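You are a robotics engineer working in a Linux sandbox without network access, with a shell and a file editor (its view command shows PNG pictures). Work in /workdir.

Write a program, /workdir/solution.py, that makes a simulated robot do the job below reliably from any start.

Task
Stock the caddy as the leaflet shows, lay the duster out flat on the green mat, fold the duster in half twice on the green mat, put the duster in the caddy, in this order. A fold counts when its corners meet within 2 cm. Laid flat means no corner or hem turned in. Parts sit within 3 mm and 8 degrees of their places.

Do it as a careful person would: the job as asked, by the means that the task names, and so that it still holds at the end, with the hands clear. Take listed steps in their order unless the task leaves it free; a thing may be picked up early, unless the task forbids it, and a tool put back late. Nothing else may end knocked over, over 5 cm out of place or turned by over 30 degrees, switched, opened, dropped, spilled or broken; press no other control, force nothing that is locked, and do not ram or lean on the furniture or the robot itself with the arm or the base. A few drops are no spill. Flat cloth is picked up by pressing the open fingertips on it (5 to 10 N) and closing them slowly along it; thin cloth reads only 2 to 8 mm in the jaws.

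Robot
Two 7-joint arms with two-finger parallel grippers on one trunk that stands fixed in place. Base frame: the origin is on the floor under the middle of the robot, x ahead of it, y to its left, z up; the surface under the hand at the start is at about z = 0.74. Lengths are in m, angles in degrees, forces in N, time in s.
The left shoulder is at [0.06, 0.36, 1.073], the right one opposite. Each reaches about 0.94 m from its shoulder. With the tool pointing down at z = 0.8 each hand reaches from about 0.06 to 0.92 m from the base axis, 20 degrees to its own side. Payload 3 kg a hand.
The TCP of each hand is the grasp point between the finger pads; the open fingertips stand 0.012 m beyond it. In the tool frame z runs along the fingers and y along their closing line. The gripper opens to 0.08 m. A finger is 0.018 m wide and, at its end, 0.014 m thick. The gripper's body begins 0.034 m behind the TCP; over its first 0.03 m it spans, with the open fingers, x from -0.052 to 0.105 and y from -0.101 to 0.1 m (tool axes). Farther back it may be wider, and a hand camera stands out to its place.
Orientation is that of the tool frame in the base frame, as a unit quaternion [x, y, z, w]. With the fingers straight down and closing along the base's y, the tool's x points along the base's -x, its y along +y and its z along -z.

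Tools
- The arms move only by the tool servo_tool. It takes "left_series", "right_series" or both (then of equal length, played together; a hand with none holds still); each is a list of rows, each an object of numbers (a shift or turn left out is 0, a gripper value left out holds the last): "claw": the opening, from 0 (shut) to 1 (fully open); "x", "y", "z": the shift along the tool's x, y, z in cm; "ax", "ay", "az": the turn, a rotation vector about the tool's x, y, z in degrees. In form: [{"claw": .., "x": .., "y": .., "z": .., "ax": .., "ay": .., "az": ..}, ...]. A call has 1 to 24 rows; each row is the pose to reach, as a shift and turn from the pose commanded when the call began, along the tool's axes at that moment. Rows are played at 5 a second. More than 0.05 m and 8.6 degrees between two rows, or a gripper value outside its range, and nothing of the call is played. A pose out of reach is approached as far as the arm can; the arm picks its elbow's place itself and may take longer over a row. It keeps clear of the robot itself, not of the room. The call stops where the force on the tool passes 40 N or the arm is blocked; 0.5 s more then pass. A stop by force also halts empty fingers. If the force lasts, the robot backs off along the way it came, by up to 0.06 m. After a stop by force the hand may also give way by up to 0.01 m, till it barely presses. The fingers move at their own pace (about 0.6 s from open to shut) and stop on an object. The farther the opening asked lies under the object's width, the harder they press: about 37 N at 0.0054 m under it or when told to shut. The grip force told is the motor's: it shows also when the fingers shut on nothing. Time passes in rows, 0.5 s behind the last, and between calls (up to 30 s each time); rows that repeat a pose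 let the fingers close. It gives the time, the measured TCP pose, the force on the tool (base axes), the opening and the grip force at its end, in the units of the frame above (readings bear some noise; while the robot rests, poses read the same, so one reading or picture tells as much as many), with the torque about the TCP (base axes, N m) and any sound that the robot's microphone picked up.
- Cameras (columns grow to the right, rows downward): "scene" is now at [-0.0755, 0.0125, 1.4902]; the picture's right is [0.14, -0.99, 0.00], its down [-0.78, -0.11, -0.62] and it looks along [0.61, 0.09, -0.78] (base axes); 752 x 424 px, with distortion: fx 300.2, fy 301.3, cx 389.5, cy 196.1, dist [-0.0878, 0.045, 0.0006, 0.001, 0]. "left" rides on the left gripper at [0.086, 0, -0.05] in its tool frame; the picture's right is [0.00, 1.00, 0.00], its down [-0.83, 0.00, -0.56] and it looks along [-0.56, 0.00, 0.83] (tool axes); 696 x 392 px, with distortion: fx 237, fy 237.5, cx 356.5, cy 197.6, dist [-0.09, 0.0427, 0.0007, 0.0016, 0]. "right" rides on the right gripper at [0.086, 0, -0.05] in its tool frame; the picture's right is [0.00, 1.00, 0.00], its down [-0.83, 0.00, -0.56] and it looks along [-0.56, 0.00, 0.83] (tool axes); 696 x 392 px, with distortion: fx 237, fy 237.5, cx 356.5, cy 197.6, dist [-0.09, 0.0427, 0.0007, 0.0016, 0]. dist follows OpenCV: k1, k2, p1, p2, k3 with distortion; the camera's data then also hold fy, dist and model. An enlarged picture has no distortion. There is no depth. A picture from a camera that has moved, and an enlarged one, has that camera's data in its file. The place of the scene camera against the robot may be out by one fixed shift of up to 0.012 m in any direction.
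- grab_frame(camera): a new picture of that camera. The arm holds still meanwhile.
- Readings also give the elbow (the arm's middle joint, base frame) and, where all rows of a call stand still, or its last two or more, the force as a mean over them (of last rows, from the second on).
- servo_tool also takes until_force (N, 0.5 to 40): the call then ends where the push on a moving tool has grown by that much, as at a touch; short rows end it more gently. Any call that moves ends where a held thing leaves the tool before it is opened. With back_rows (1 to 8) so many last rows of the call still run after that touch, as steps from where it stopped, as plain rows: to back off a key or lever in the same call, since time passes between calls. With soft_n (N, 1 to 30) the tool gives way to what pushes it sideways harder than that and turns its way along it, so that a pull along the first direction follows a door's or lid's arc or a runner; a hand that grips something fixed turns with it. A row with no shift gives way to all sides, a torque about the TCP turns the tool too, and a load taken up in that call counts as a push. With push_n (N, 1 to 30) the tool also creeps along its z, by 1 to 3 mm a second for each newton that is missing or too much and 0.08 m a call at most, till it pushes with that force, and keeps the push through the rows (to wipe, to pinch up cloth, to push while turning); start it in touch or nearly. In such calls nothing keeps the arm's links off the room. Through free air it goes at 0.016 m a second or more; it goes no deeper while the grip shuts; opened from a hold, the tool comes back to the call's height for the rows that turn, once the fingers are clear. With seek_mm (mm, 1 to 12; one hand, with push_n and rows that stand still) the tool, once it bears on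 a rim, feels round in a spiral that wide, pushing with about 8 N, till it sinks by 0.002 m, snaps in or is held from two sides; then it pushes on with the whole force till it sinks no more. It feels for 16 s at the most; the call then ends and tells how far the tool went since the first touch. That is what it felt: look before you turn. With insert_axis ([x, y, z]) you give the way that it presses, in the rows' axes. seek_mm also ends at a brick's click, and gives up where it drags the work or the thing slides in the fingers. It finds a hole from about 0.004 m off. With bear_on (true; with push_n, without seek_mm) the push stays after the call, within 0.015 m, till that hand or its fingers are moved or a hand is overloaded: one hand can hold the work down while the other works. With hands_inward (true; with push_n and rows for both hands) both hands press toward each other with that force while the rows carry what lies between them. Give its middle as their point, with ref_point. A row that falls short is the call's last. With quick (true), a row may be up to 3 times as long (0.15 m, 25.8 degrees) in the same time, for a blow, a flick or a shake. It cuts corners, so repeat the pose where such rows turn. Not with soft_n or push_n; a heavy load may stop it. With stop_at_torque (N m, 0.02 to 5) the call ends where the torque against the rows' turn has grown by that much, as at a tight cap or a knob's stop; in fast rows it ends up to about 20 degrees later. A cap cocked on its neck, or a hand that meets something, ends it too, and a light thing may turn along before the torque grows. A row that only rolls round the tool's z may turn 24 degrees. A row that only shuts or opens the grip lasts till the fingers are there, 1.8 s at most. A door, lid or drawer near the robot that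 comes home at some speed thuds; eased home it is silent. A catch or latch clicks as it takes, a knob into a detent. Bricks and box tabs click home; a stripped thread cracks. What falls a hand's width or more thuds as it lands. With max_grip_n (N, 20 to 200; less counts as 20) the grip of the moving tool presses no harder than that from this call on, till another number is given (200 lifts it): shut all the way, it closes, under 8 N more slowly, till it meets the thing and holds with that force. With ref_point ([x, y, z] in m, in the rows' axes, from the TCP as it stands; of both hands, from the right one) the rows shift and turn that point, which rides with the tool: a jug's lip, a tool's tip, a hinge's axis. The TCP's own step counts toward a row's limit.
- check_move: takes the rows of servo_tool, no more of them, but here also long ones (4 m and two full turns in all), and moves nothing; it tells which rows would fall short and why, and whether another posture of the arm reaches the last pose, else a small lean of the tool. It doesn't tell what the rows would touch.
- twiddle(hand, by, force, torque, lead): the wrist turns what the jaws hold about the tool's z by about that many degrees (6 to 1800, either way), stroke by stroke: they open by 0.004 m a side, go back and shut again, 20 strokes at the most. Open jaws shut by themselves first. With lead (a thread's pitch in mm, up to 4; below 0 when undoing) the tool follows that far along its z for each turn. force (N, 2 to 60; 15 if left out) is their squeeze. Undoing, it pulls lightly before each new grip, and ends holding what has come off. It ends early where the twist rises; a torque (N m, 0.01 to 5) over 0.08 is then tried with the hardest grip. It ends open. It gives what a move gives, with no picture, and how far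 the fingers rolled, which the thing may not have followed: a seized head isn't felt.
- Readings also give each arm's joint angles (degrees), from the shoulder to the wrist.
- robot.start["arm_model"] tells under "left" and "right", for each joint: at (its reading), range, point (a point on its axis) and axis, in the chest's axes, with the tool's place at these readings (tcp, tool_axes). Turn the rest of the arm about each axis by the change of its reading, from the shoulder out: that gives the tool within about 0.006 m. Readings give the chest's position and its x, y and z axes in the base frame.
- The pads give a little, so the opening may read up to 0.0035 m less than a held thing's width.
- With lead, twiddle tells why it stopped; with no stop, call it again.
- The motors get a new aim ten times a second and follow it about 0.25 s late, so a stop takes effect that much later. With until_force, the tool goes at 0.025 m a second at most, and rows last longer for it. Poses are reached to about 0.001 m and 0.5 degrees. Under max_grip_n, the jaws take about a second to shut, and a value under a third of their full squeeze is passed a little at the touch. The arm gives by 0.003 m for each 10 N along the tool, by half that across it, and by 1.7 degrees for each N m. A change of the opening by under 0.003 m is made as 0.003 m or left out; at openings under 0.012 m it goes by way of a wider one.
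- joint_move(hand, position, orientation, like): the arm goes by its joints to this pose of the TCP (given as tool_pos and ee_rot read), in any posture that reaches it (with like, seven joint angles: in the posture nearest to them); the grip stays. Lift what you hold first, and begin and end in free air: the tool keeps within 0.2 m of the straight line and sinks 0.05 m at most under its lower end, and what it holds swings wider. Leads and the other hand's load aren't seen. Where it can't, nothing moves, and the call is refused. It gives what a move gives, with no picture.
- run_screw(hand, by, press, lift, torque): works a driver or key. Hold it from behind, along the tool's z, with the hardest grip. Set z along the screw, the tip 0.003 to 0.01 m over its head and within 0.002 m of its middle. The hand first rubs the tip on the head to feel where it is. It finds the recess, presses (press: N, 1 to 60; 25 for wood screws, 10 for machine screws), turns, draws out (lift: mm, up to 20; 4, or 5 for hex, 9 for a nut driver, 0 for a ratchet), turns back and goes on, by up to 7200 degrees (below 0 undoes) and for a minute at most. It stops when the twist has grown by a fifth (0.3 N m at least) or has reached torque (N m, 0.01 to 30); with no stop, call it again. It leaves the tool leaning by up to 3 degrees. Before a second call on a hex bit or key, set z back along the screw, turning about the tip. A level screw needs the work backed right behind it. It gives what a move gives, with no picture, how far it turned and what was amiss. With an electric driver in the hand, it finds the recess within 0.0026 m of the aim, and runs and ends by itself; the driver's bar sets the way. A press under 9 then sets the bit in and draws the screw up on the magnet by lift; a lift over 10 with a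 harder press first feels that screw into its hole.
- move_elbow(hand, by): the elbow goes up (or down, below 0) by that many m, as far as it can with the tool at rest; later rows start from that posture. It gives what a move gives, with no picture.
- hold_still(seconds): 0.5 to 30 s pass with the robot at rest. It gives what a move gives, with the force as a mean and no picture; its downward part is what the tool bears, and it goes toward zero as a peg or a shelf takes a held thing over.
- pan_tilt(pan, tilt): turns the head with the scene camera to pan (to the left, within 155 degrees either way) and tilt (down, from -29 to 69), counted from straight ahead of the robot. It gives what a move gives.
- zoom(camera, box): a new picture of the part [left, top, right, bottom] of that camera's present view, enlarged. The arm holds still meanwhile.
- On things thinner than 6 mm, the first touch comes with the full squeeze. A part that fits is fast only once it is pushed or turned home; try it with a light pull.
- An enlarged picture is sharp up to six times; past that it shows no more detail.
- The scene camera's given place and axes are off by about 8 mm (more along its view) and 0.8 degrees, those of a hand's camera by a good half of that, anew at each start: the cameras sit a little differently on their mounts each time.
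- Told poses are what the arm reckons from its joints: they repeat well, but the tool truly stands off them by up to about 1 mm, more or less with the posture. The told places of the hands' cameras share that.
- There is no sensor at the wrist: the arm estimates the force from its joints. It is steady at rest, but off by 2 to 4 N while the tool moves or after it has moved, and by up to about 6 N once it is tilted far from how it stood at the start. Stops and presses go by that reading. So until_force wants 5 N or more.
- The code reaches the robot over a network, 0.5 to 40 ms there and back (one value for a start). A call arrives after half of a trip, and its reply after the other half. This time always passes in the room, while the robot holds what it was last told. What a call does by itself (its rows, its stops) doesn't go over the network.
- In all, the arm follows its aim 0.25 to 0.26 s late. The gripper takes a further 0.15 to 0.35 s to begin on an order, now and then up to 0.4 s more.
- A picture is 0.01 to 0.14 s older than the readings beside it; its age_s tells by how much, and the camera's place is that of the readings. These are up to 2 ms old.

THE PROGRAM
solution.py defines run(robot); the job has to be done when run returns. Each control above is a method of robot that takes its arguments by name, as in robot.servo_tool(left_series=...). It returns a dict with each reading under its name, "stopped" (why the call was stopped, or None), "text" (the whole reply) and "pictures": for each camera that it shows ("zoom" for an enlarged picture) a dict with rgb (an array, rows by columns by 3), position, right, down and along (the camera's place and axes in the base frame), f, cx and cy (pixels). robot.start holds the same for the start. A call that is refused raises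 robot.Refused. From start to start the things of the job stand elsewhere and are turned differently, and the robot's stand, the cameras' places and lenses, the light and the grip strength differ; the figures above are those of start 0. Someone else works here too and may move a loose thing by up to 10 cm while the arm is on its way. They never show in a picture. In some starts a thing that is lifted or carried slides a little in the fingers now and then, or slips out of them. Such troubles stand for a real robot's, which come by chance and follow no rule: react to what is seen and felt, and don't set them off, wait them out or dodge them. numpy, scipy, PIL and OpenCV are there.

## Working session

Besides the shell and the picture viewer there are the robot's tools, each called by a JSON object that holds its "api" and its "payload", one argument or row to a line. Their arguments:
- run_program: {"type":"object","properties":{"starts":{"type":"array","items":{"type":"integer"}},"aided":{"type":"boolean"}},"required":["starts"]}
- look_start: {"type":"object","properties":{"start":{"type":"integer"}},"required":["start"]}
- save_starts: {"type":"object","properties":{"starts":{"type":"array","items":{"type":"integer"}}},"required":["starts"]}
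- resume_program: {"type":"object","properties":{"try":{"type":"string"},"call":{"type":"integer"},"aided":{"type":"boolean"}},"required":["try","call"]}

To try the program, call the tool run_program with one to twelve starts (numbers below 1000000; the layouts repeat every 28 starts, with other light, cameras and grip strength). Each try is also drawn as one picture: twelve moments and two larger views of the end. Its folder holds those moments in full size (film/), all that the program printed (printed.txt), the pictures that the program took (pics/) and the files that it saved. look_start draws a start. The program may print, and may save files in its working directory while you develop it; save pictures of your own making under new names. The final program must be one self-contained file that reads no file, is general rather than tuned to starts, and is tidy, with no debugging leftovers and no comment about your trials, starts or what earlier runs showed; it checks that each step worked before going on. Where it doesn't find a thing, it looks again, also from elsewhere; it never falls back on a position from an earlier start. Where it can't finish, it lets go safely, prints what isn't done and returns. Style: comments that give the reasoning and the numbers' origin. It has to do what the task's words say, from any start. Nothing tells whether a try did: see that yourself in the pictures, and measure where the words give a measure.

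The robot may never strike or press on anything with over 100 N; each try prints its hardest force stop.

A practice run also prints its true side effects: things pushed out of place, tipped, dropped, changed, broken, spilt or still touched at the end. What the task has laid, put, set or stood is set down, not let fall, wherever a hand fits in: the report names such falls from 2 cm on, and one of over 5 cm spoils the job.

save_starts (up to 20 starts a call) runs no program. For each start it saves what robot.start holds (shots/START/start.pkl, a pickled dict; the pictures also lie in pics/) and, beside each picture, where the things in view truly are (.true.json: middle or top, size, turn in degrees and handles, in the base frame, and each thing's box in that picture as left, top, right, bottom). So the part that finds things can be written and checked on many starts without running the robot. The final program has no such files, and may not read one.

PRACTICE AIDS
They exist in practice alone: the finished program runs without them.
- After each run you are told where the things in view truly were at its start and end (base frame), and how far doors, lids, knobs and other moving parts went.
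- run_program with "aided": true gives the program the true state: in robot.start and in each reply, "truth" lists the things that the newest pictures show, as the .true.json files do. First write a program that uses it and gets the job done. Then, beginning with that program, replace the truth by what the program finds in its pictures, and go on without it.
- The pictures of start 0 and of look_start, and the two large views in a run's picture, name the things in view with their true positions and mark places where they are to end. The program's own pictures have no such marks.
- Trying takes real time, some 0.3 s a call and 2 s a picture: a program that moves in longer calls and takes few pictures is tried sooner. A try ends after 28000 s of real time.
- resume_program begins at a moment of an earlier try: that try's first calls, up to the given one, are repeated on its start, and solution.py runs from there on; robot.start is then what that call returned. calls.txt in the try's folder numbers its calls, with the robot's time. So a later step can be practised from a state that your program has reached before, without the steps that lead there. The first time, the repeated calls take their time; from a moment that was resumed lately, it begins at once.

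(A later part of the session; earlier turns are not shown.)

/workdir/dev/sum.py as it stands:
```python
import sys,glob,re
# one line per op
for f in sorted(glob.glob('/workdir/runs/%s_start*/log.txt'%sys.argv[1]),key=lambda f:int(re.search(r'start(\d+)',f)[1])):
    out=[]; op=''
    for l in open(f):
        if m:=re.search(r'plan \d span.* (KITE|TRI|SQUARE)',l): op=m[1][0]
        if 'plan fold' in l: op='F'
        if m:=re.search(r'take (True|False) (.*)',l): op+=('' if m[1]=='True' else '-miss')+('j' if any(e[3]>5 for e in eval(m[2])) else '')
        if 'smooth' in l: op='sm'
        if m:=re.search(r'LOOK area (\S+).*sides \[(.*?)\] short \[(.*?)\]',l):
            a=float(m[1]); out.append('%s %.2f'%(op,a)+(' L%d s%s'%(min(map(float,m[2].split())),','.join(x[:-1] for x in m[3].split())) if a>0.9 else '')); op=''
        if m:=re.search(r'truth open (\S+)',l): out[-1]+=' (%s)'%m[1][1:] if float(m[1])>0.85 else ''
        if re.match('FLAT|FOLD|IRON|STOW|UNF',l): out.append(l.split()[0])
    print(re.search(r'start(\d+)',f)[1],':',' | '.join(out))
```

```bash
cd /workdir; cat src/00_head.py src/30_arm.py
```

```text
"""Stock the guitar care caddy, then lay out, fold and stow the duster.

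Everything is worked out in the table's frame: its origin lies on the table top under the middle
of the green mat, x points away from the robot, y towards the caddy and z up. Lengths are in m and
angles in degrees, except that joint angles are in radians.
"""
import itertools
import math
from collections import namedtuple

import cv2
import numpy as np
from scipy import ndimage
from scipy.optimize import least_squares
from scipy.spatial.transform import Rotation, Slerp

HANDS = ("left", "right")
UP = np.array([0.0, 0.0, 1.0])

# From the robot's description.
TABLE_HEIGHT = 0.74
FULL_OPENING = 0.08
TIP = 0.012                                   # the fingertips stand this far beyond the TCP
CAMERA = np.array([0.086, 0.0, -0.05])        # a hand's camera in the tool frame
ROW_SHIFT, ROW_TURN, ROWS = 0.045, 7.8, 24    # a little under the limits of servo_tool

# Sizes of the things of the job, measured in close pictures and by touch.
MAT_HALF = np.array([0.16, 0.17])
MAT_TOP = 0.002
TABLE = np.array([[-0.18, -0.185], [0.47, 0.515]])   # its near right corner and its far left one
RIM = 0.03                                    # height of the caddy
FELT = 0.006                                  # height of the caddy's floor
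CADDY_HALF = np.array([0.128, 0.105])
SIDE = 0.25                                   # the duster is a square


class Unfinished(Exception):
    """A step of the job can't be done."""


# Colours relative to the grey of the table under the same light.
WHITE, BLACK, GRAPHITE = (1.2, 1.15, 1.1), (0.27, 0.26, 0.26), (0.42, 0.42, 0.43)
YELLOW, BRASS, RED, BLUE = (1.1, 0.85, 0.28), (0.8, 0.63, 0.3), (0.8, 0.3, 0.27), (0.33, 0.5, 0.8)
BLACK_TOP, WHITE_TOP = (BLACK, (0.48, 0.48, 0.48)), (WHITE, (1.6, 1.55, 1.5))
RED_TOP, BLUE_TOP = (RED, (1.3, 0.68, 0.64)), (BLUE, (0.6, 0.85, 1.25))
BORE = (0.19, 0.11, 0.03), (0.2, 0.17, 0.11), (0.6, 0.6, 0.6)

# The parts in the leaflet's order, which fills the row of holes from left to right. `hole` is the
# place along that row, `grip` the TCP's height over the part's foot, `top` the colours of its upper
# end, and `sections` its body and cap as (from height, to height, half width, colour).
Part = namedtuple("Part", "name hole grip square top sections")
PARTS = [
    Part("guitar polish bottle", 0.0820, 0.063, False, BLACK_TOP, [(0, 0.063, 0.016, WHITE), (0.0713, 0.090, 0.0098, BLACK)]),
    Part("fret oil bottle", 0.0408, 0.052, False, BLACK_TOP, [(0, 0.052, 0.013, YELLOW), (0.0584, 0.074, 0.008, BLACK)]),
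    Part("string wax stick", 0.0064, 0.058, False, RED_TOP, [(0, 0.068, 0.009, RED)]),
    Part("soundhole humidifier", -0.0253, 0.060, True, BLUE_TOP, [(0, 0.074, 0.0105, BLUE)]),
    Part("brass slide", -0.0600, 0.052, False, BORE, [(0, 0.060, 0.012, BRASS)]),
    Part("graphite tube", -0.0917, 0.056, False, WHITE_TOP, [(0, 0.038, 0.0075, GRAPHITE), (0.0426, 0.054, 0.0047, WHITE)]),
]
HOLE_ROW = 0.100                              # from the caddy's middle towards its far end
PLAY = 0.001                                  # a hole is this much wider than its part, each side


def girth(part):
    """Half the part's width."""
    return part.sections[0][2]


def stature(part):
    return part.sections[-1][1]

# -------------------------------------------------------------------------------------- arms

def hand_points(opening):
    """Points on the outside of the gripper in the tool frame, close enough to meet a thin tube.

    The body is 0.064 thick; only its plug and the camera stand out to the told limits."""
    body = itertools.product(np.linspace(-0.032, 0.032, 6), np.linspace(-0.101, 0.101, 17), [-0.034])
    shoulders = itertools.product([-0.032, 0.032], np.linspace(-0.101, 0.101, 5), [-0.1])
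    plug = itertools.product([-0.052], [-0.03, 0.0, 0.03], [-0.045, -0.1])
    camera = itertools.product([0.05, 0.065, 0.08, 0.093, 0.105], [-0.024, -0.008, 0.008, 0.024], [-0.034])
    profile = [(0, TIP), (0.007, TIP), (0.014, TIP), (0.014, -0.004), (0.021, -0.015), (0.028, -0.025)]
    fingers = [(x, s * (opening / 2 + y), z) for x in (-0.009, 0, 0.009) for s in (-1, 1) for y, z in profile]
    return np.array([*body, *shoulders, *plug, *camera, (0.112, 0, -0.07), *fingers])


class Arm:
    """Kinematics of one arm from robot.start["arm_model"], for many postures at once."""

    # Balls that fill the hand and the wrist: x, y, z in the tool frame, and the radius.
    HAND_BALLS = np.array([[0, 0, -0.012, 0.026], [0.086, 0, -0.055, 0.028], [-0.035, 0, -0.075, 0.02]]
                          + [[0, y, -0.066, 0.036] for y in (-0.07, -0.035, 0, 0.035, 0.07)]
                          + [[0, 0, -0.13, 0.05], [0, 0, -0.185, 0.055], [0, 0, -0.24, 0.055]])
    RADII = np.r_[HAND_BALLS[:, 3], 0.075, 0.07, 0.065, 0.065, 0.08, 0.07, 0.07, 0.08]

    def __init__(self, model, origin, axes):
        self.zero = np.radians(model["at"])
        self.low, self.high = np.radians(model["range"]).T
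        self.points = np.array(model["point"]) @ axes.T + origin
        self.axes = np.array([unit(axes @ a) for a in model["axis"]])
        self.tcp = axes @ model["tcp"] + origin
        self.tool = Rotation.from_matrix(axes @ np.transpose(model["tool_axes"])).as_matrix()
        self.shoulder = self.points[0]

    def forward(self, q):
        """TCP, tool axes, and the point and axis of each joint."""
        turn, shift = np.tile(np.eye(3), (len(q), 1, 1)), np.zeros((len(q), 3))
        points, axes = np.zeros((2, len(q), 7, 3))
        for i in range(7):
            points[:, i], axes[:, i] = turn @ self.points[i] + shift, turn @ self.axes[i]
            cross, by = np.cross(np.eye(3), self.axes[i]), (q[:, i] - self.zero[i])[:, None, None]
            turn = turn @ (np.eye(3) + np.sin(by) * cross + (1 - np.cos(by)) * (cross @ cross))
            shift = points[:, i] - turn @ self.points[i]
        return turn @ self.tcp + shift, turn @ self.tool, points, axes

    def guess(self, p, R):
        """The elbow-up posture, swung towards p and rolled towards R."""
        q = np.tile(np.radians([0.0, 15, 0, 125, 0, 40, 0]), (len(p), 1))
        tcp, tool, _, axes = (a[0] for a in self.forward(q[:1]))
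        out = p - self.shoulder
        swing = wrap(np.degrees(np.arctan2(out[:, 1], out[:, 0])) - heading(tcp - self.shoulder))
        roll = np.degrees(np.arctan2(R[:, 1, 1], R[:, 0, 1])) - heading(tool[:, 1]) - swing
        middle = np.degrees(self.low[6] + self.high[6]) / 2
        q[:, 0] = np.radians(swing * np.sign(axes[0, 2]))
        q[:, 6] = np.radians(middle + wrap(roll * np.sign(axes[6, 2]) - middle))
        return q

    def solve(self, p, R, q, steps=12):
        """Postures near q that bring the tool to p and R, and by how much they miss.

        Damped least squares; the spare freedom keeps the elbow upright, as the robot does."""
        for _ in range(steps):
            q = np.clip(q, self.low, self.high)
            tcp, tool, points, axes = self.forward(q)
            miss = np.c_[p - tcp, 0.3 * Rotation.from_matrix(R @ tool.transpose(0, 2, 1)).as_rotvec()]
            J = np.concatenate([np.cross(axes, tcp[:, None] - points), 0.3 * axes], 2).transpose(0, 2, 1)
            wish = -0.3 * q * [0, 0, 1, 0, 0, 0, 0]
            step = np.linalg.solve(J @ J.transpose(0, 2, 1) + 3e-4 * np.eye(6), miss[..., None] - J @ wish[..., None])
            step = (J.transpose(0, 2, 1) @ step)[..., 0] + wish
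            q = q + step / np.maximum(1, np.abs(step).max(1) / 0.4)[:, None]
        return np.clip(q, self.low, self.high), np.linalg.norm(miss, axis=1)

    def strain(self, q):
        """0 in the free range; 1 for each joint at its limit or for an elbow all but straight."""
        low = np.where(np.arange(7) == 3, np.radians(30), self.low)
        room = np.degrees(np.minimum(q - low, self.high - q)) / [15, 15, 15, 9, 15, 15, 20]
        return (np.maximum(0, 1 - room) ** 2).sum(-1)

    def balls(self, q):
        """Centres of the balls that fill the arm, from the fingers up to the shoulder."""
        tcp, tool, points, _ = self.forward(q)
        shoulder, upper, elbow, wrist = points[:, 0], points[:, 2], points[:, 3], points[:, 5]
        links = [wrist + (elbow - wrist) * f for f in (0, 0.25, 0.5, 0.75, 1)]
        links += [shoulder + (upper - shoulder) * f for f in (0.8, 0.4, 0)]
        return np.concatenate([tcp[:, None] + self.HAND_BALLS[:, :3] @ tool.transpose(0, 2, 1), np.stack(links, 1)], 1)


def arms_apart(balls, others):
    """The gap between two arms for each pair of postures."""
    gaps = np.linalg.norm(balls[:, :, None] - others[:, None], axis=-1) - Arm.RADII[:, None] - Arm.RADII
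    return gaps.min((1, 2))


def other(hand):
    return HANDS[hand == "left"]


class Rig:
    """The robot as seen from the table: readings, pictures, planning and moves."""

    def __init__(self, robot):
        self.robot, self.last = robot, robot.start
        self.mounts = {hand: np.zeros(6) for hand in HANDS}   # each camera's shift and turn off its told place
        self.greys = {camera: np.full(3, 140.0) for camera in HANDS + ("scene",)}
        self.loads = {hand: np.zeros((0, 3)) for hand in HANDS}   # points of what a hand holds, in its frame
        self.solids = {}
        self.set_frame(np.array([0, 0, TABLE_HEIGHT]), np.eye(3))

    def set_frame(self, origin, axes):
        self.origin, self.axes = origin, axes
        start = self.robot.start
        chest = axes.T @ (start["chest position"] - origin), axes.T @ np.transpose(start["chest axes"])
        self.arms = {hand: Arm(start["arm_model"][hand], *chest) for hand in HANDS}

    def shift_frame(self, shift, turn):
        self.set_frame(self.origin + self.axes @ shift, self.axes @ spin(turn))

    def call(self, name, **arguments):
        try:
            reply = getattr(self.robot, name)(**arguments)
        except self.robot.Refused as refusal:
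            return {"stopped": "refused: %s" % refusal}
        if "left_tool_pos" in reply:
            self.last = reply
        return reply

    # Readings and pictures.

    def pose(self, hand):
        return (self.axes.T @ (self.last[hand + "_tool_pos"] - self.origin),
                self.axes.T @ Rotation.from_quat(self.last[hand + "_ee_rot"]).as_matrix())

    def joints(self, hand):
        return np.radians(self.last[hand + "_joint angles"])[None]

    def opening(self, hand):
        return self.last[hand + "_width"]

    def force(self, hand):
        return self.axes.T @ self.last[hand + "_ft_force"]

    def view(self, camera, picture):
        position = self.axes.T @ (picture["position"] - self.origin)
        axes = self.axes.T @ np.stack([picture[k] for k in ("right", "down", "along")], 1)
        if camera in HANDS:
            mount = self.mounts[camera]
            position, axes = position + axes @ mount[:3], axes @ Rotation.from_rotvec(mount[3:]).as_matrix()
        return View(camera, picture, position, axes, self.greys[camera], self.opening(camera) if camera in HANDS else 0)

    def look(self, camera):
        return self.view(camera, self.call("grab_frame", camera=camera)["pictures"][camera])

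    def zoom(self, view, points):
        """An enlargement of the part of `view` that holds these points."""
        uv = view.pixels(np.reshape(points, (-1, 3)))[0]
        size = np.array(view.rgb.shape[1::-1])
        low = np.clip(uv.min(0), 0, size - 20)
        box = np.r_[low, np.clip(uv.max(0), low + 20, size)]
        return self.view(view.camera, self.call("zoom", camera=view.camera, box=box.tolist())["pictures"]["zoom"])

    # Planning.

    def clearance(self, hand, q, opening, ignore=()):
        """For each posture, the smallest gap between this arm and the things in the room."""
        arm = self.arms[hand]
        tcp, tool = arm.forward(q)[:2]
        points = tcp[:, None] + np.r_[hand_points(opening), self.loads[hand]] @ tool.transpose(0, 2, 1)
        balls = arm.balls(q)[:, 8:-3]
        gap = np.full(len(q), 0.1)
        for name, solid in self.solids.items():
            if name not in ignore:
                gap = np.minimum(gap, (solid.distance(balls) - arm.RADII[8:-3]).min(1))
                near = solid.distance(tcp) < 0.2
                gap[near] = np.minimum(gap[near], solid.distance(points[near]).min(1))
        return gap

    def weigh(self, hand, paths, opening=FULL_OPENING, ignore=(), start=None):
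        """Cost and postures of each path (a list of poses); a cost over 10 rules a path out.

        The cost rises to 5.5 as joints near their limits, and to 10 as a gap shrinks from 25 mm to nil."""
        arm = self.arms[hand]
        P, R = (np.array([[pose[i] for pose in path] for path in paths]) for i in (0, 1))
        q = arm.guess(P[:, 0], R[:, 0]) if start is None else np.repeat(start, len(P), 0)
        postures, cost = [], np.zeros(len(P))
        for k in range(P.shape[1]):
            q, miss = arm.solve(P[:, k], R[:, k], q, 12 if k else 25)
            tight = np.maximum(0, 1 - self.clearance(hand, q, opening, ignore) / 0.025)
            cost = np.maximum(cost, 5.5 * np.tanh(1.3 * arm.strain(q)) + 3000 * np.maximum(0, miss - 0.001) + 10 * tight ** 2)
            postures.append(q)
        return cost, np.stack(postures, 1)

    def effort(self, hand, q):
        """A small cost for how far the joints have to go to these postures."""
        return 0.2 * np.abs(q - self.joints(hand)).max(-1)

    # Moves.

    def play(self, tracks, **options):
        """Send rows of (position, axes, opening or None) for one hand or both; None unless stopped."""
        for first in range(0, max(map(len, tracks.values())), ROWS):
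            series = {}
            for hand, track in tracks.items():
                p0, R0 = self.pose(hand)
                if length(track[first][0] - p0) > 0.049 or angle_between(track[first][1], R0) > 8.4:
                    return "the %s arm has fallen short" % hand
                series[hand + "_series"] = rows = []
                for p, R, opening in track[first:first + ROWS]:
                    step = np.r_[100 * R0.T @ (p - p0), Rotation.from_matrix(R0.T @ R).as_rotvec(degrees=True)]
                    rows.append(dict(zip(("x", "y", "z", "ax", "ay", "az"), step.tolist())))
                    if opening is not None:
                        rows[-1]["claw"] = float(np.clip(opening / FULL_OPENING, 0, 1))
            stopped = self.call("servo_tool", **series, **options)["stopped"]
            if stopped:
                return stopped
        return None

    def glide(self, paths, speed=0.2, opening=None, ease=2, rest=0, **options):
        """Go through the poses of each hand's path in step, gathering speed over `ease` rows."""
        paths = {hand: [self.pose(hand)] + list(path) for hand, path in paths.items()}
        spans = np.max([[max(length(b[0] - a[0]) / min(speed / 5, ROW_SHIFT), angle_between(a[1], b[1]) / ROW_TURN, 1e-3)
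                         for a, b in zip(path, path[1:])] for path in paths.values()], 0)
        marks = np.r_[0, np.cumsum(spans)]
        count = math.ceil(marks[-1]) + 2 * (ease - 1)
        pace = np.minimum(ease, np.minimum(np.arange(1, count + 1), np.arange(count, 0, -1)))
        times = np.minimum(np.cumsum(pace) / pace.sum(), 1) * marks[-1]
        times = np.r_[times, [marks[-1]] * rest]
        tracks = {}
        for hand, path in paths.items():
            positions = np.stack([np.interp(times, marks, [p[i] for p, _ in path]) for i in range(3)], 1)
            axes = Slerp(marks, Rotation.from_matrix([R for _, R in path]))(times).as_matrix()
            tracks[hand] = [(p, R, opening) for p, R in zip(positions, axes)]
        return self.play(tracks, **options)

    def route(self, hand, goal, posture, floor=0.0, opening=FULL_OPENING):
        """Poses that lead to the goal over everything in the way, and their smallest gap.

        The hand rises, crosses as the joints would (which keeps the wrist's roll in range and the
        hand off its own shoulder) and comes down. The lowest crossing with room to spare is taken;
        if there is none, as along the wall, the hand is drawn in towards its shoulder on the way."""
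        arm, (p, R), best = self.arms[hand], self.pose(hand), None
        others = self.arms[other(hand)].balls(self.joints(other(hand)))
        for pull, height in itertools.product((0, 0.08, 0.16), floor + np.array([0, 0.03, 0.06, 0.1, 0.14, 0.19, 0.24, 0.3, 0.36])):
            ends = np.array([at(p, max(p[2], height)), at(goal[0], max(goal[0][2], height))])
            q = arm.solve(ends, np.array([R, goal[1]]), np.r_[self.joints(hand), posture[None]])[0]
            share = np.linspace(0, 1, 13)[:, None]
            q = q[0] + (q[1] - q[0]) * share
            tcp, tool = arm.forward(q)[:2]
            tcp += pull * np.minimum(1, 4 * np.minimum(share, 1 - share)) * unit(arm.shoulder - ends.mean(0))
            tcp[:, 2] = ends[0, 2] + (ends[1, 2] - ends[0, 2]) * share[:, 0]
            q, miss = arm.solve(tcp, tool, q, 6)
            gaps = np.minimum(self.clearance(hand, q, opening), arms_apart(arm.balls(q), others))
            gap = (gaps - 3 * miss).min()
            if best is None or gap > best[1] + 0.003:
                best = list(zip(tcp, tool)) + [goal], gap
            if gap > 0.025:
                break
        return best

    def travel(self, hand, goal, posture=None, floor=0.0, opening=None, speed=0.22, alone=True):
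        """Bring the tool to the goal through free air. The other arm makes way: at once if this one
        is to work alone, and else if it has to."""
        if posture is None:
            posture = self.weigh(hand, [[goal]])[1][0, 0]
        for attempt in range(3):
            span = max(self.opening(hand), opening or 0)
            path, gap = self.route(hand, goal, posture, floor, span)
            if (alone or gap < 0.015 or attempt) and not self.parked(other(hand)) and not len(self.loads[other(hand)]):
                self.park(other(hand))
                path = self.route(hand, goal, posture, floor, span)[0]
            if "left the tool" in (self.glide({hand: path}, speed, opening) or ""):
                return False
            if self.reached(hand, goal):
                return True
        return False

    def reached(self, hand, goal, within=0.005):
        p, R = self.pose(hand)
        return length(p - goal[0]) < within and angle_between(R, goal[1]) < 3

    def parking(self, hand):
        """A pose out to the arm's own side, higher than the leaflets, the tallest things about, and
        far enough out for the upper arm to lean forward: upright, the shoulder's joints may swap roles."""
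        swing = heading(self.axes[0]) + (60 if hand == "left" else -60)
        return at(self.arms[hand].shoulder[:2] + 0.62 * way(swing), 0.32), downward(swing + 180)

    def parked(self, hand):
        return length(self.pose(hand)[0] - self.parking(hand)[0]) < 0.03

    def park(self, hand):
        goal = self.parking(hand)
        for attempt in range(3):
            if self.parked(hand):
                break
            if attempt:
                # The robot stalls an arm that is too near the other one, till the hands part.
                (p, R), (q, S) = self.pose(hand), self.pose(other(hand))
                away = at(0.04 * unit((p - q)[:2]), 0.02)
                self.glide({hand: [(p + away, R)], other(hand): [(q + away * [-1, -1, 1], S)]}, 0.1)
            posture = self.weigh(hand, [[goal]])[1][0, 0]
            self.glide({hand: self.route(hand, goal, posture, opening=self.opening(hand))[0]}, 0.22)
            self.straighten(hand, 0.6)

    def straighten(self, hand, within):
        """Set the elbow upright again, as the plans have it, if it has wandered and there is room."""
        q = self.joints(hand)
        upright = self.weigh(hand, [[self.pose(hand)]])[1][0]
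        between = q + (upright - q) * np.linspace(0, 1, 9)[:, None]
        if np.abs(upright - q).max() > within and self.clearance(hand, between, self.opening(hand)).min() > 0.04:
            self.call("joint_move", hand=hand, position=self.last[hand + "_tool_pos"], orientation=self.last[hand + "_ee_rot"],
                      like=np.degrees(upright[0]).tolist())

    def set_opening(self, hands, opening, rows=4):
        """The fingers begin up to 0.75 s late, so the pose is repeated till they are there."""
        rows = [{"claw": float(opening / FULL_OPENING)}] * rows
        return self.call("servo_tool", **{hand + "_series": rows for hand in hands})["stopped"]


def vantage(target, distance, side, lean):
    """The tool's pose from which its camera has the target in the middle of its free field.

    That field runs from the picture's top (-6 degrees off the tool's z) to the fingers (50)."""
    R = downward(side, lean)
    sight = R @ [-math.sin(math.radians(22)), 0, math.cos(math.radians(22))]
    return np.asarray(target) - distance * sight - R @ CAMERA, R


def look_from(rig, hands, target, distance, sides=range(0, 360, 15), leans=(22, 10, 0), opening=None):
    """Look at the target from the first of the leans that comes easily to one of these hands."""
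    options = []
    for hand in hands:
        poses = [vantage(target, distance, side, lean) for lean in leans for side in sides]
        cost, q = rig.weigh(hand, [[pose] for pose in poses])
        cost += rig.effort(hand, q[:, 0]) + 0.8 * np.repeat(np.arange(len(leans)), len(sides))
        i = np.argmin(cost)
        options.append((cost[i], hand, poses[i], q[i, 0]))
    _, hand, pose, posture = min(options, key=lambda option: option[0])
    rig.park(other(hand))
    rig.travel(hand, pose, posture, opening=opening)
    return rig.look(hand)
```

```bash
cd /workdir; cat src/60_outline.py; for f in dev/dbg.py dev/k0.py dev/kc.py dev/k9.py dev/k12.py mk.sh; do echo "=== $f"; cat $f; done
```

```text
# ------------------------------------------------------------------------ seeing the duster

def on_table(points, margin=0.0):
    xy = np.asarray(points)[..., :2]
    return ((xy > TABLE[0] + margin) & (xy < TABLE[1] - margin)).all(-1)


def orange(view, points, caddy):
    """Which of the points show the duster's colour, and which show at all.

    The limit lies halfway between the duster and the mat or table. Wood is nearer to it in hue, so
    the test is stricter on the caddy's walls and on the benches."""
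    shades, seen = view.colours(points, view.shades)
    red, green, blue = np.moveaxis(shades, -1, 0)
    wood = ~on_table(points) | caddy.walls(points, 0.012)
    return seen & (red - green > np.where(wood, 0.47, 0.22)) & (green - blue > np.where(wood, 0.3, 0.08)), seen


# A pointed place of the outline, the way from it into the cloth, and the chance that it is a corner.
Tip = namedtuple("Tip", "point inward chance")


class Shape:
    """The duster as seen from above: its outline, counter-clockwise and with a point every
    millimetre, and the tightest box round it."""

    def __init__(self, outline, whole, view):
        ring = outline if cv2.contourArea(outline.astype(np.float32), True) > 0 else outline[::-1]
        ring = ndimage.gaussian_filter1d(ring, 0.8, axis=0, mode="wrap")
        marks = np.cumsum(np.linalg.norm(ring - np.roll(ring, 1, 0), axis=1))
        self.outline = np.stack([np.interp(np.arange(0, marks[-1], 0.001), marks, ring[:, i], period=marks[-1]) for i in (0, 1)], 1)
        self.whole, self.view = whole, view
        points = self.outline.astype(np.float32) * 1000
        moments = cv2.moments(points)
        self.area = moments["m00"] / 1e6
        self.middle = np.array([moments["m10"], moments["m01"]]) / moments["m00"] / 1000
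        box = cv2.boxPoints(cv2.minAreaRect(points)).astype(float) / 1000
        self.box = np.array(sorted(box, key=lambda corner: heading(corner - box.mean(0))))
        self.corners = self.frame()
        self.sides = sides(self.corners)
        self.middles = self.corners + self.sides / 2
        self.lengths = np.linalg.norm(self.sides, axis=1)
        self.shortfalls = np.array([length(corner - self.nearest(corner)) for corner in self.corners])

    def nearest(self, point):
        return self.outline[np.argmin(np.linalg.norm(self.outline - point, axis=1))]

    def point(self, index):
        return self.outline[index % len(self.outline)]

    def bends(self, reach):
        """By how much the outline turns left at each point, over `reach` mm either way."""
        a, b = self.outline - np.roll(self.outline, reach, 0), np.roll(self.outline, -reach, 0) - self.outline
        return np.degrees(np.arctan2(a[:, 0] * b[:, 1] - a[:, 1] * b[:, 0], (a * b).sum(1)))

    def signs(self, index, held):
        """What speaks for a corner of the duster at this point of the outline."""
        point = self.point(index)
        trailing = lately_held = 0.0
        if held is not None:
            chord = held[-1] - held[0]
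            share = np.clip((self.outline - held[0]) @ chord / (chord @ chord + 1e-9), 0, 1)
            depths = np.linalg.norm(self.outline - held[0] - share[:, None] * chord, axis=1)
            trailing = math.exp((depths[index] - depths.max()) / 0.025)
            lately_held = math.exp(-np.linalg.norm(held - point, axis=1).min() / 0.04)
        far = np.clip((np.linalg.norm(self.outline - point, axis=1).max() - 0.28) / 0.05, 0, 1)
        square = math.exp(-sum(((self.bends(reach)[index] - 88) / 30) ** 2 for reach in (8, 25)) / 2)
        return np.array([1, trailing, lately_held, far, square])

    def tips(self, held):
        bends, tips = self.bends(12), []
        for index in np.flatnonzero((bends > 35) & (bends == ndimage.maximum_filter1d(bends, 25, mode="wrap"))):
            inward = leftward(unit(self.point(index + 22) - self.point(index - 22)))
            tips.append(Tip(self.point(index), inward, 1 / (1 + math.exp(-self.signs(index, held) @ [-2.2, 3.2, 3.0, 1.5, 1.5]))))
        return tips

    def frame(self):
        """Where the straight lines along the four sides meet: the corners as they would lie if none
        of them curled."""
        normals, offsets = [], []
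        for corner, side in zip(self.box, sides(self.box)):
            along, inward = (self.outline - corner) @ unit(side), (self.outline - corner) @ leftward(unit(side))
            middle = (np.abs(along / length(side) - 0.5) < 0.33) & (inward < 0.04)
            slope, start = np.polyfit(along[middle], inward[middle], 1) if middle.sum() > 20 else (0, 0)
            normals.append(leftward(unit(side)) - slope * unit(side))
            offsets.append(normals[-1] @ corner + start)
        return np.array([np.linalg.lstsq([normals[i - 1], normals[i]], [offsets[i - 1], offsets[i]], rcond=None)[0] for i in range(4)])

    def facing(self, direction):
        """The number of the side that faces this way."""
        return int(np.argmax(self.sides @ leftward(direction) / self.lengths))


def sides(corners):
    """From each corner to the next."""
    return np.roll(corners, -1, 0) - corners


def shape_in(view, caddy, middle, half, step):
    """The largest orange patch within `half` of this place, if it is large enough to be the duster."""
    grid = level_grid(middle, half, MAT_TOP + 0.002, step)
    mask, seen = orange(view, grid, caddy)
    patch = next(blobs(ndimage.binary_opening(mask, iterations=2)), None)
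    if patch is None or patch.sum() * step ** 2 < 0.004:
        return None
    patch = ndimage.binary_dilation(patch, iterations=3, mask=mask)   # gives the corners their tips back
    outline = max(cv2.findContours(patch.astype(np.uint8), cv2.RETR_EXTERNAL, cv2.CHAIN_APPROX_NONE)[0], key=len)[:, 0]
    whole = not (patch & ~ndimage.binary_erosion(seen, iterations=2)).any()
    return Shape(grid[outline[:, 1], outline[:, 0], :2], whole, view)


def find_duster(rig, caddy, expected):
    """Look straight down on the duster: where it is expected, and else all over the table."""
    places = [expected, [0.12, 0], [0.3, 0], [0, 0.3], [0, -0.15], [0.2, 0.3]]
    for _ in range(9):
        if not places:
            break
        view = look_from(rig, HANDS, at(places.pop(0), 0), 0.42, opening=FULL_OPENING)
        shape = shape_in(view, caddy, [0.12, 0.1], [0.36, 0.5], 0.003)
        if shape and shape.whole:
            low, high = shape.outline.min(0) - 0.02, shape.outline.max(0) + 0.02
            enlarged = rig.zoom(view, [at(point + 0.02 * unit(point - shape.middle), 0) for point in shape.outline[::5]])
            return shape_in(enlarged, caddy, (low + high) / 2, (high - low) / 2, 0.001) or shape
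        if shape:
            places.insert(0, shape.middle)
    raise Unfinished("the duster can't be found")
=== dev/dbg.py

# ======================================================================= development only
import pickle, time
np.set_printoptions(precision=4, suppress=True, linewidth=200)
LOG = open("log.txt", "w", buffering=1)
T0 = time.time()
def log(*a): print(*a, file=LOG)
_call = Rig.call
def call(self, name, **k):
    r = _call(self, name, **k)
    self.n = getattr(self, "n", 0) + 1
    if r.get("truth"): self.truth = r["truth"]
    if r.get("stopped") or "short" in r.get("text", ""):
        log("   call", self.n, name, "|", " ".join(l for l in r.get("text", r["stopped"]).split("\n") if not l.startswith(("left_", "right_", "t:", "chest", "head", "left joints", "right joints", "stops so")))[:150], [(h, (self.pose(h)[0] * 1000).round().tolist(), self.force(h).round().tolist()) for h in HANDS if h + "_series" in k])
    return r
Rig.call = call
VIEWS = []
_view = Rig.view
def view(self, camera, picture):
    v = _view(self, camera, picture)
    VIEWS.append(dict(camera=camera, picture=picture, origin=self.origin.copy(), axes=self.axes.copy(), mounts=dict(self.mounts), grey=self.greys[camera],
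                      truth=getattr(self, "truth", None), last={k: x for k, x in self.last.items() if k not in ("pictures", "truth", "text")}, tag=getattr(self, "tag", "")))
    return v
Rig.view = view
def dump(): pickle.dump(VIEWS, open("views.pkl", "wb"))
def thing(rig, n):
    for t in getattr(rig, "truth", None) or []:
        if t["name"] == n: return t
def T(rig, p): return (np.array(p) - rig.origin) @ rig.axes
def corners(rig): return T(rig, thing(rig, "duster")["own_corners"])
def gaps(rig, tag):
    t = thing(rig, "duster")
    if t is None: return log(tag, "no truth")
    K = corners(rig); log(tag, "open", t["lies_open"], "top %.3f" % (t["top_z"] - .74), (K * 1000).round().astype(int).tolist(), "gaps", [int(1000 * length(K[i] - K[j])) for i in range(4) for j in range(i)])
def state(rig, h, tag=""):
    L = rig.last; log(tag, "t", L["t"], "real %.0f" % (time.time() - T0), h, rig.pose(h)[0], "F", rig.force(h).round(1), "w", L[h + "_width"], "g", L[h + "_grip_force"], "q", L[h + "_joint angles"])
def resumed(robot, start):
    s0 = pickle.load(open("/workdir/shots/%d/start.pkl" % (start % 28), "rb"))
    if "arm_model" not in robot.start:
        r = robot.hold_still(seconds=0.5)
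        class Wrap:
            def __getattr__(s, n): return getattr(robot, n)
        w = Wrap(); w.start = dict(r, arm_model=s0["arm_model"], pictures=s0["pictures"]); return w
    return robot
=== dev/k0.py
# cloth-only development: the caddy is not stocked, but the planner treats it as stocked
SHOTS = []
def tile(im, tag):
    s = min(300 / im.shape[1], 300 / im.shape[0]); im = cv2.resize(im, None, fx=s, fy=s, interpolation=cv2.INTER_AREA)
    cv2.putText(im, tag, (3, 14), 0, .45, (0, 0, 0), 3); cv2.putText(im, tag, (3, 14), 0, .45, (0, 255, 255), 1); SHOTS.append(im)
    cv2.imwrite("t%02d.jpg" % len(SHOTS), im); return im
def marks(im, P, col, r=2, text=None):
    for k, p in enumerate(P):
        u = (int((0.25 - (p[1] - CEN[1]) ) * 600), int((0.25 - (p[0] - CEN[0])) * 600)); cv2.circle(im, u, r, col, -1 if r < 4 else 1)
        if text: cv2.putText(im, str(k), (u[0] + 4, u[1] - 3), 0, .4, col, 1)
CEN = [0.06, 0.0]
_shape_in = shape_in
LAST = {}
def shape_in(view, *a):
    LAST["view"] = view; return _shape_in(view, *a)
_look = Duster.look
def look(self, expected):
    rig = self.rig; rig.tag = "top"; s = _look(self, expected); rig.tag = ""; VIEWS[-1]["held"] = self.held
    CEN[:] = [0.05, 0.0] if s.middle[1] < 0.2 and s.middle[0] < 0.2 else s.middle
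    rgb, seen = LAST["view"].colours(level_grid(CEN, 0.25, 0.004, 1 / 600)); im = np.ascontiguousarray((rgb * seen[..., None]).astype(np.uint8)[::-1, ::-1, ::-1])
    t = thing(rig, "duster"); LAST["K"] = corners(rig) if t else None
    if t: marks(im, corners(rig), (255, 0, 0), 2, True)
    log("%6.1f" % rig.last["t"], "call", rig.n, "LOOK area %.3f" % (s.area / SIDE ** 2), "mid", (s.middle * 1000).round(), "sides", (s.lengths * 1000).round(), "short", (s.shortfalls * 1000).round(), "real %.0f" % (time.time() - T0))
    gaps(rig, "        truth")
    LAST["im"] = tile(im, "%d c%d a%.2f o%s" % (len(SHOTS) + 1, rig.n, s.area / SIDE ** 2, t and t["lies_open"])); return s
Duster.look = look
_take = Duster.take
def take(self, grips, hands):
    for g, (h, _, _) in zip(grips, hands): marks(LAST["im"], [g.point], (0, 0, 255) if h == "right" else (0, 255, 0), 5)
    cv2.imwrite("t%02d.jpg" % len(SHOTS), LAST["im"])
    r = _take(self, grips, hands); rig = self.rig
    log("%6.1f" % rig.last["t"], "call", rig.n, "take", r, [(h, (g.point * 1000).round().tolist(), "slide" if g.slide else "tip", round(rig.opening(h) * 1000, 1)) for g, (h, _, _) in zip(grips, hands)]); return r
Duster.take = take
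_pl = Duster.plan_lay
def pl(self, grips, outcome, span):
    t = time.process_time(); r = _pl(self, grips, outcome, span)
    if r[0] < 1e9 or len(grips) == 2: log("        plan", len(grips), "span %.3f->%.3f" % (length(grips[0].point - grips[-1].point), span), "KITE" if outcome is KITE else "TRI" if outcome is TRIANGLE else "SQUARE", "cost %.1f" % r[0], r[1] and (r[1][0], r[1][2].round(3).tolist(), round(float(r[1][3]), 1)), "cpu %.1f" % (time.process_time() - t))
    return r
Duster.plan_lay = pl
_pf = Duster.fold
def pf(self, choices, *a):
    costs = self.rate([[stations(grip, steps) for grip, steps in moves] for moves, _, _ in choices])[0]
    log("        plan fold", [(c[1].round(1).tolist(), round(float(k), 1), round(float(c[2]), 1)) for c, k in zip(choices, costs)]); return _pf(self, choices, *a)
Duster.fold = pf
_lg = Duster.let_go
def lg(self, strokes, *a):
    log("        let go", "span %.3f" % length(self.rig.pose("left")[0] - self.rig.pose("right")[0]) if len(strokes) == 2 else "", [(h, round(self.rig.opening(h) * 1000, 1), (self.rig.pose(h)[0] * 1000).round().tolist()) for h in strokes]); return _lg(self, strokes, *a)
Duster.let_go = lg
_pinch = Duster.pinch
def pinch(self, hand, grip, low):
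    r = _pinch(self, hand, grip, low); rig = self.rig
    log("        pinch", hand, r, "w %.1f z %.1f" % (1000 * rig.opening(hand), 1000 * rig.pose(hand)[0][2]), "F", rig.force(hand).round(), "open %.0f" % (1000 * grip.opening)); return r
Duster.pinch = pinch
def cloth_setup(robot):
    rig = Rig(robot); find_table(rig)
    hand = min(HANDS, key=lambda h: length(rig.arms[h].shoulder[:2] - [0.05, 0.33])); rig.park(other(hand))
    views = calibrate(rig, hand, True); log("fine", rig.origin, heading(rig.axes[:, 0]), rig.mounts[hand])
    s = Stocking(rig, hand); s.seated = list(PARTS); s.set_caddy(caddy_in(views) or Caddy([0.01, 0.306], 0)); v = look_from(rig, [hand], [0.15, 0.3, 0], 0.42); lf = leaflet_in(views + [v]); log("leaflet", lf and lf.centre); rig.solids["leaflet"] = lf or rig.solids["leaflet"]
    rig.solids["unseen"] = block([0.15, 0.47], [0.2, 0.56], 0.1)
    rig.park(hand); calibrate(rig, other(hand), False); log("second", rig.mounts[other(hand)])
    pickle.dump(dict(origin=rig.origin, axes=rig.axes, mounts=rig.mounts, greys=rig.greys, caddy=(s.caddy.middle, s.caddy.turn), leaflet=vars(rig.solids['leaflet']), hand=hand, start={k: v for k, v in robot.start.items() if k != "pictures"}), open("setup.pkl", "wb"))
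    return rig, s
def cloth_resume(robot, run):
    d = pickle.load(open("/workdir/runs/%s/setup.pkl" % run, "rb")); r = robot.hold_still(seconds=0.5)
    class Wrap:
        def __getattr__(s, n): return getattr(robot, n)
    w = Wrap(); w.start = dict(r, arm_model=d["start"]["arm_model"]); rig = Rig(w); rig.n = 1
    rig.set_frame(d["origin"], d["axes"]); rig.mounts, rig.greys = d["mounts"], d["greys"]; keep_out(rig)
    s = Stocking(rig, d["hand"]); s.seated = list(PARTS); s.set_caddy(Caddy(*d["caddy"])); rig.solids["unseen"] = block([0.15, 0.47], [0.2, 0.56], 0.1)
    rig.solids["leaflet"] = Solid(**d["leaflet"]); pickle.dump(d, open("setup.pkl", "wb"))
    return rig, s

_c3 = Rig.call
def c3(self, name, **k):
    r = _c3(self, name, **k)
    if "meet the other arm" in r.get("text", ""): log("        model gap %.3f" % arms_apart(*(self.arms[h].balls(self.joints(h)) for h in HANDS))[0], [((self.pose(h)[0] * 1000).round().tolist(), self.last[h + "_joint angles"]) for h in HANDS])
    return r
Rig.call = c3
_tips = Shape.tips
def tips(self, held):
    out = _tips(self, held); K = LAST.get("K")
    if K is not None: log("        tips", [((t.point * 1000).round().astype(int).tolist(), round(float(t.chance), 2), "c%d:%d" % (np.argmin(np.linalg.norm(K[:, :2] - t.point, axis=1)), 1000 * np.linalg.norm(K[:, :2] - t.point, axis=1).min())) for t in sorted(out, key=lambda t: -t.chance)[:5]])
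    return out
Shape.tips = tips
=== dev/kc.py
CL = []
def closeup(rig, hand, tag, wide=0.05):
    v = rig.look(hand); p, R = rig.pose(hand)
    z = rig.zoom(v, [p + R @ [x, y, h] for x in (-0.03, 0.03) for y in (-wide, wide) for h in (-0.012, 0.016)])
    im = np.ascontiguousarray(z.rgb.astype(np.uint8)[:, :, ::-1]); im = cv2.resize(im, (400, 260), interpolation=cv2.INTER_AREA)
    cv2.putText(im, tag, (3, 14), 0, .45, (0, 0, 0), 3); cv2.putText(im, tag, (3, 14), 0, .45, (0, 255, 255), 1); CL.append(im); cv2.imwrite("c%02d.jpg" % len(CL), im)
def both(rig, tag, hands=HANDS):
    for h in hands: closeup(rig, h, h[0] + " " + tag + " w%.1f z%.1f" % (1000 * rig.opening(h), 1000 * rig.pose(h)[0][2]))
    gaps(rig, "   " + tag + " " + str([(rig.pose(h)[0] * 1000).round().astype(int).tolist() for h in hands]))
=== dev/k9.py
import os
def variant():
    for i in range(1000):
        try: os.mkdir("/workdir/ctr/%d" % i); return i
        except FileExistsError: pass
_sm = Duster.smooth
def sm(self, k):
    log("        smooth", k, (self.shape.corners[k] * 1000).round()); return _sm(self, k)
Duster.smooth = sm
_tk = Duster.take
def tk(self, grips, hands):
    r = _tk(self, grips, hands)
    if r and grips[0].slide:
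        for h, _, _ in hands: closeup(self.rig, h, "%d %s w%.1f" % (len(SHOTS), h, 1000 * self.rig.opening(h)), 0.05)
        gaps(self.rig, "        pinched")
    return r
Duster.take = tk
def run(robot):
    try:
        lines = open("/workdir/dev/variants.txt").read().strip().split("\n"); V = variant() % len(lines); log("VARIANT", V, lines[V]); TUNE.update(eval("dict(%s)" % lines[V]))
        rig, s = cloth_setup(robot); d = Duster(rig, s); d.look([0.28, -0.02])
        d.lay_flat()
        log("FLAT", rig.n)
        for n, f in enumerate((d.fold_first, d.fold_second)):
            for _ in range(2):
                if len(d.creases) == n: f()
            if len(d.creases) == n: raise Unfinished("no fold")
            log("FOLD%d" % (n + 1), rig.n, d.creases[-1])
        d.stow(); log("STOWED", rig.n)
    except Unfinished as e: log("UNFINISHED", e); print(e)
    finally: dump(); log("real %.0f" % (time.time() - T0))
=== dev/k12.py
import os
def variant():
    for i in range(1000):
        try: os.mkdir("/workdir/ctr/%d" % i); return i
        except FileExistsError: pass
def side_view(rig, hand, tag):
    v = rig.look("scene"); p = np.mean([rig.pose(h)[0] for h in hand], 0)
    z = rig.zoom(v, [at(p, 0) + [x, y, h] for x in (-0.1, 0.1) for y in (-0.15, 0.15) for h in (0, p[2] + 0.02)])
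    im = np.ascontiguousarray(z.rgb.astype(np.uint8)[:, :, ::-1]); im = cv2.resize(im, (400, 260), interpolation=cv2.INTER_AREA)
    cv2.putText(im, tag, (3, 14), 0, .45, (0, 0, 0), 3); cv2.putText(im, tag, (3, 14), 0, .45, (0, 255, 255), 1); CL.append(im); cv2.imwrite("c%02d.jpg" % len(CL), im)
def run(robot):
    try:
        V = variant(); line = open("/workdir/dev/variants.txt").read().split("\n")[V]; log("VARIANT", V, line); print("variant", V)
        rig, s = cloth_resume(robot, line.split("|")[0]); d = Duster(rig, s); d.look([0, 0.0])
        exec(line.split("|")[1])
    except Unfinished as e: log("UNFINISHED", e); print(e)
    finally: dump(); log("real %.0f" % (time.time() - T0))

def reach(d, pts, side, opening=0.002):
    """one hand through these (xy, z) with the camera towards side; goes to the first"""
    costs, picks = d.rate([[[(*xy, z, side) for xy, z in pts]]], ["tray"]); (h, path, q), = picks[0]
    d.rig.travel(h, (at(path[0][0], max(0.06, path[0][0][2])), path[0][1]), q, opening=opening); return h, path
def shot(d, h, tag, wide=0.05): closeup(d.rig, h, tag, wide); gaps(d.rig, "      " + tag)
def press(d, k, back, tests):
    rig = d.rig; K = corners(rig)[k][:2]; out = unit(K - d.shape.middle); p = K - back * out
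    h, path = reach(d, [(p - 0.02 * out, 0.06), (p - 0.02 * out, SKIM), (p, SKIM)], heading(out))
    rig.glide({h: path}, 0.05); R = path[0][1]
    for depth, secs in tests:
        rig.glide({h: [(at(p, SKIM - 0.002 - depth), R)]}, 0.02); r = rig.call("hold_still", seconds=secs); log("   F", rig.force(h).round(1)); 
        rig.glide({h: [(at(p, 0.05), R)]}, 0.05); shot(d, h, "pressed %.3f %ds" % (depth, secs)); rig.glide({h: [(at(p, SKIM), R)]}, 0.05)
    rig.glide({h: [(at(p, 0.1), R)]}, 0.05)
def crimp(d, k, back, opening, closes, z=PRESS):
    """outer finger's inner face `back` inside the true place of the corner"""
    rig = d.rig; K = corners(rig)[k][:2]; c = d.shape.corners[np.argmin(np.linalg.norm(d.shape.corners - K, axis=1))]; out = unit(c - d.shape.middle); p = c - (back + 0.003 + opening / 2) * out
    h, path = reach(d, [(p - 0.025 * out, 0.05), (p - 0.025 * out, SKIM), (p, SKIM)], heading(out) + 90, opening); R = path[0][1]
    for close in closes:
        rig.glide({h: path}, 0.05); rig.glide({h: [(at(p, z), R)]}, 0.02); q = at(p, z)
        rig.play({h: [(q, R, opening - close)] * 6}); shot(d, h, "closed %.1f" % (1000 * rig.opening(h)))
        rig.play({h: [(q, R, opening)] * 6})
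        rig.glide({h: [(at(p, 0.04), R)]}, 0.05); shot(d, h, "after %.3f" % close)
    rig.glide({h: [(at(p, 0.1), R)]}, 0.1)
=== mk.sh
#!/bin/bash
# usage: mk.sh [dev files...]  -> solution.py
cd /workdir; cat src/*.py "$@" > solution.py; mkdir -p /tmp/chk; cd /tmp/chk
python3 - <<'PY'
import runpy, builtins, ast, symtable
g = runpy.run_path('/workdir/solution.py'); src = open('/workdir/solution.py').read()
def walk(t):
    for s in t.get_symbols():
        if s.is_global() and s.is_referenced() and s.get_name() not in g and not hasattr(builtins, s.get_name()): print('UNDEFINED', t.get_name(), s.get_name())
    for c in t.get_children(): walk(c)
walk(symtable.symtable(src, 'solution.py', 'exec')); print('built', src.count('\n'), 'lines; run' if 'run' in g else 'lines; NO run')
PY
```

```bash
cd /workdir; cat src/10_geometry.py; python3 dev/sum.py 067 | head -120
```

```text
# ---------------------------------------------------------------------------------- geometry

def unit(v):
    return np.asarray(v, float) / np.linalg.norm(v)


def length(v):
    return float(np.linalg.norm(v))


def at(xy, z):
    return np.array([xy[0], xy[1], z], float)


def way(degrees):
    return np.array([math.cos(math.radians(degrees)), math.sin(math.radians(degrees))])


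def heading(v):
    return math.degrees(math.atan2(v[1], v[0]))


def leftward(v):
    return np.array([-v[1], v[0]])


def wrap(degrees, period=360):
    return (degrees + period / 2) % period - period / 2


def spin(degrees, axis=UP):
    return Rotation.from_rotvec(np.radians(degrees) * unit(axis)).as_matrix()


def angle_between(a, b):
    return math.degrees(Rotation.from_matrix(a.T @ b).magnitude())


def downward(side, lean=0.0):
    """Tool axes with the fingers down and the camera towards the heading `side`.

    `lean` tips the fingers towards the camera's side. It turns about the closing line, so both
    fingers stay level and can still grip an upright thing or press on the mat together."""
    return spin(side) @ spin(-lean, [0, 1, 0]) @ np.diag([1.0, -1.0, -1.0])


class Solid:
    """A box, or a cylinder along its third axis, that the arms keep clear of."""

    def __init__(self, centre, half, axes=np.eye(3), rod=False):
        self.centre, self.half, self.axes, self.rod = np.array(centre), np.array(half), axes, rod

    def distance(self, points):
        local = np.abs((points - self.centre) @ self.axes)
        if self.rod:
            local[..., 0] = local[..., 1] = np.hypot(local[..., 0], local[..., 1])
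        out = local - self.half
        if self.rod:
            out = out[..., 1:]
        return np.linalg.norm(np.maximum(out, 0), axis=-1) + np.minimum(out.max(-1), 0)


def block(x, y, top):
    """The box that stands on the table between these x and these y."""
    return Solid([np.mean(x), np.mean(y), top / 2], [np.ptp(x) / 2, np.ptp(y) / 2, top / 2])

0 :  0.33 | K-missj 0.33 | K-missj 0.34 | K 0.56 | T 0.58 | S 0.90 L214 s4,10,2,6 (.86) | S 1.04 L255 s4,4,7,2 (.99) | FLAT | F 0.53 | FOLD1 | F 0.26 | FOLD2 | j 0.26 | STOWED
1 :  0.32 | K 0.51 | T 0.51 | S 0.98 L244 s8,20,3,2 (.93) | S 0.98 L241 s0,13,6,2 (.93) | S 1.01 L250 s10,1,2,1 (.96) | sm 1.01 L250 s5,1,2,1 (.96) | FLAT | F 0.52 | FOLD1 | F 0.26 | FOLD2 |  0.25 | STOWED
2 :  0.29 | K 0.44 | T-missj 0.43 | T 0.51 | Sj 0.89 | Sj 1.02 L249 s1,15,2,6 (.97) | S 0.82 | S 1.00 L243 s1,18,4,8 (.95) | Sj 0.89 | S 0.98 L246 s8,3,18,5 (.93) | S 0.86 | Sj 0.89 | S 0.92 L226 s2,1,3,9 (.88) | UNFINISHED
4 :  0.35 | K 0.44 | T 0.51 | S 0.71 | Sj 0.88 | Sj 0.50 | Sj 0.53 | S 0.69 | K 0.39 | T-missj 0.38 | Tj 0.34 | S-missj 0.33 | S 0.40 | UNFINISHED
5 :  0.34 | K 0.51 | T 0.55 | S 1.02 L250 s2,8,1,7 (.97) | FLAT | F 0.52 | FOLD1 | F 0.27 | FOLD2 | j 0.28 | STOWED
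7 :  0.34 | K 0.38 | S 0.40 | S 0.63 | K 0.72 | T 0.60 | S 1.01 L249 s2,12,8,20 (.96) | sm 1.02 L250 s2,6,8,11 (.97) | Sj 0.89 | S 0.99 L238 s2,1,14,2 (.93) | Sj 1.00 L246 s2,5,5,13 (.95) | S 1.00 L241 s3,2,13,1 (.94) | Sj 1.02 L249 s4,5,1,13 (.98) | sm 1.03 L249 s4,5,1,10 (.98) | S 1.01 L244 s4,2,11,2 (.95) | UNFINISHED
9 :  0.34 | K 0.45 | T 0.50 | S 0.80 | S-missj 0.80 | S-missj 0.80 | S 0.81 | Sj 1.02 L247 s2,6,8,4 (.96) | S 1.03 L253 s5,6,2,1 (.98) | S 1.02 L248 s1,4,2,1 (.97) | FLAT | F 0.52 | FOLD1 | F 0.27 | FOLD2 | j 0.28 | STOWED
11 :  0.35 | K 0.49 | T 0.58 | S 1.03 L251 s3,6,1,6 (.98) | S-missj 1.03 L251 s3,6,1,5 (.98) | S-missj 1.03 L251 s3,6,1,6 (.98) | S-missj 1.03 L251 s3,6,1,6 (.98) | S-missj 1.03 L251 s3,6,1,6 (.98) | S 1.02 L252 s6,4,4,17 (.98) | sm 1.03 L253 s6,4,4,6 (.99) | FLAT | F 0.52 | FOLD1 | F 0.26 | FOLD2 | j 0.25 | STOWED
14 :  0.38 | K 0.40 | S 0.32 | S 0.41 | K 0.55 | T 0.50 | S 0.39 | S-missj 0.40 | K 0.30 | T 0.44 | S 0.36 | S-missj 0.35 | Tj 0.42 | UNFINISHED
15 :  0.30 | K 0.34 | S 0.36 | S-missj 0.36 | Sj 0.49 | K 0.42 | T-missj 0.41 | T 0.38 | S-missj 0.36 | S 0.70 | S 0.95 L241 s16,2,23,4 (.89) | S 0.96 L235 s4,11,3,26 (.9) | S 0.95 L238 s15,1,22,4 (.9) | UNFINISHED
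20 :  0.34 | K 0.61 | Tj 0.61 | T 0.61 | S 1.03 L252 s9,0,16,6 (.97) | sm 1.03 L252 s9,1,5,6 (.98) | FLAT | F 0.53 | FOLD1 | Fj 0.26 | FOLD2 | j 0.27 | STOWED
23 :  0.30 | K 0.58 | Tj 0.50 | S 1.04 L253 s5,4,1,10 (.98) | S 1.03 L244 s7,3,1,0 (.97) | S 1.03 L247 s6,4,1,3 (.97) | S 1.01 L246 s0,4,1,8 (.96) | FLAT | F 0.53 | FOLD1 | F 0.27 | FOLD2 | j 0.24 | STOWED
```

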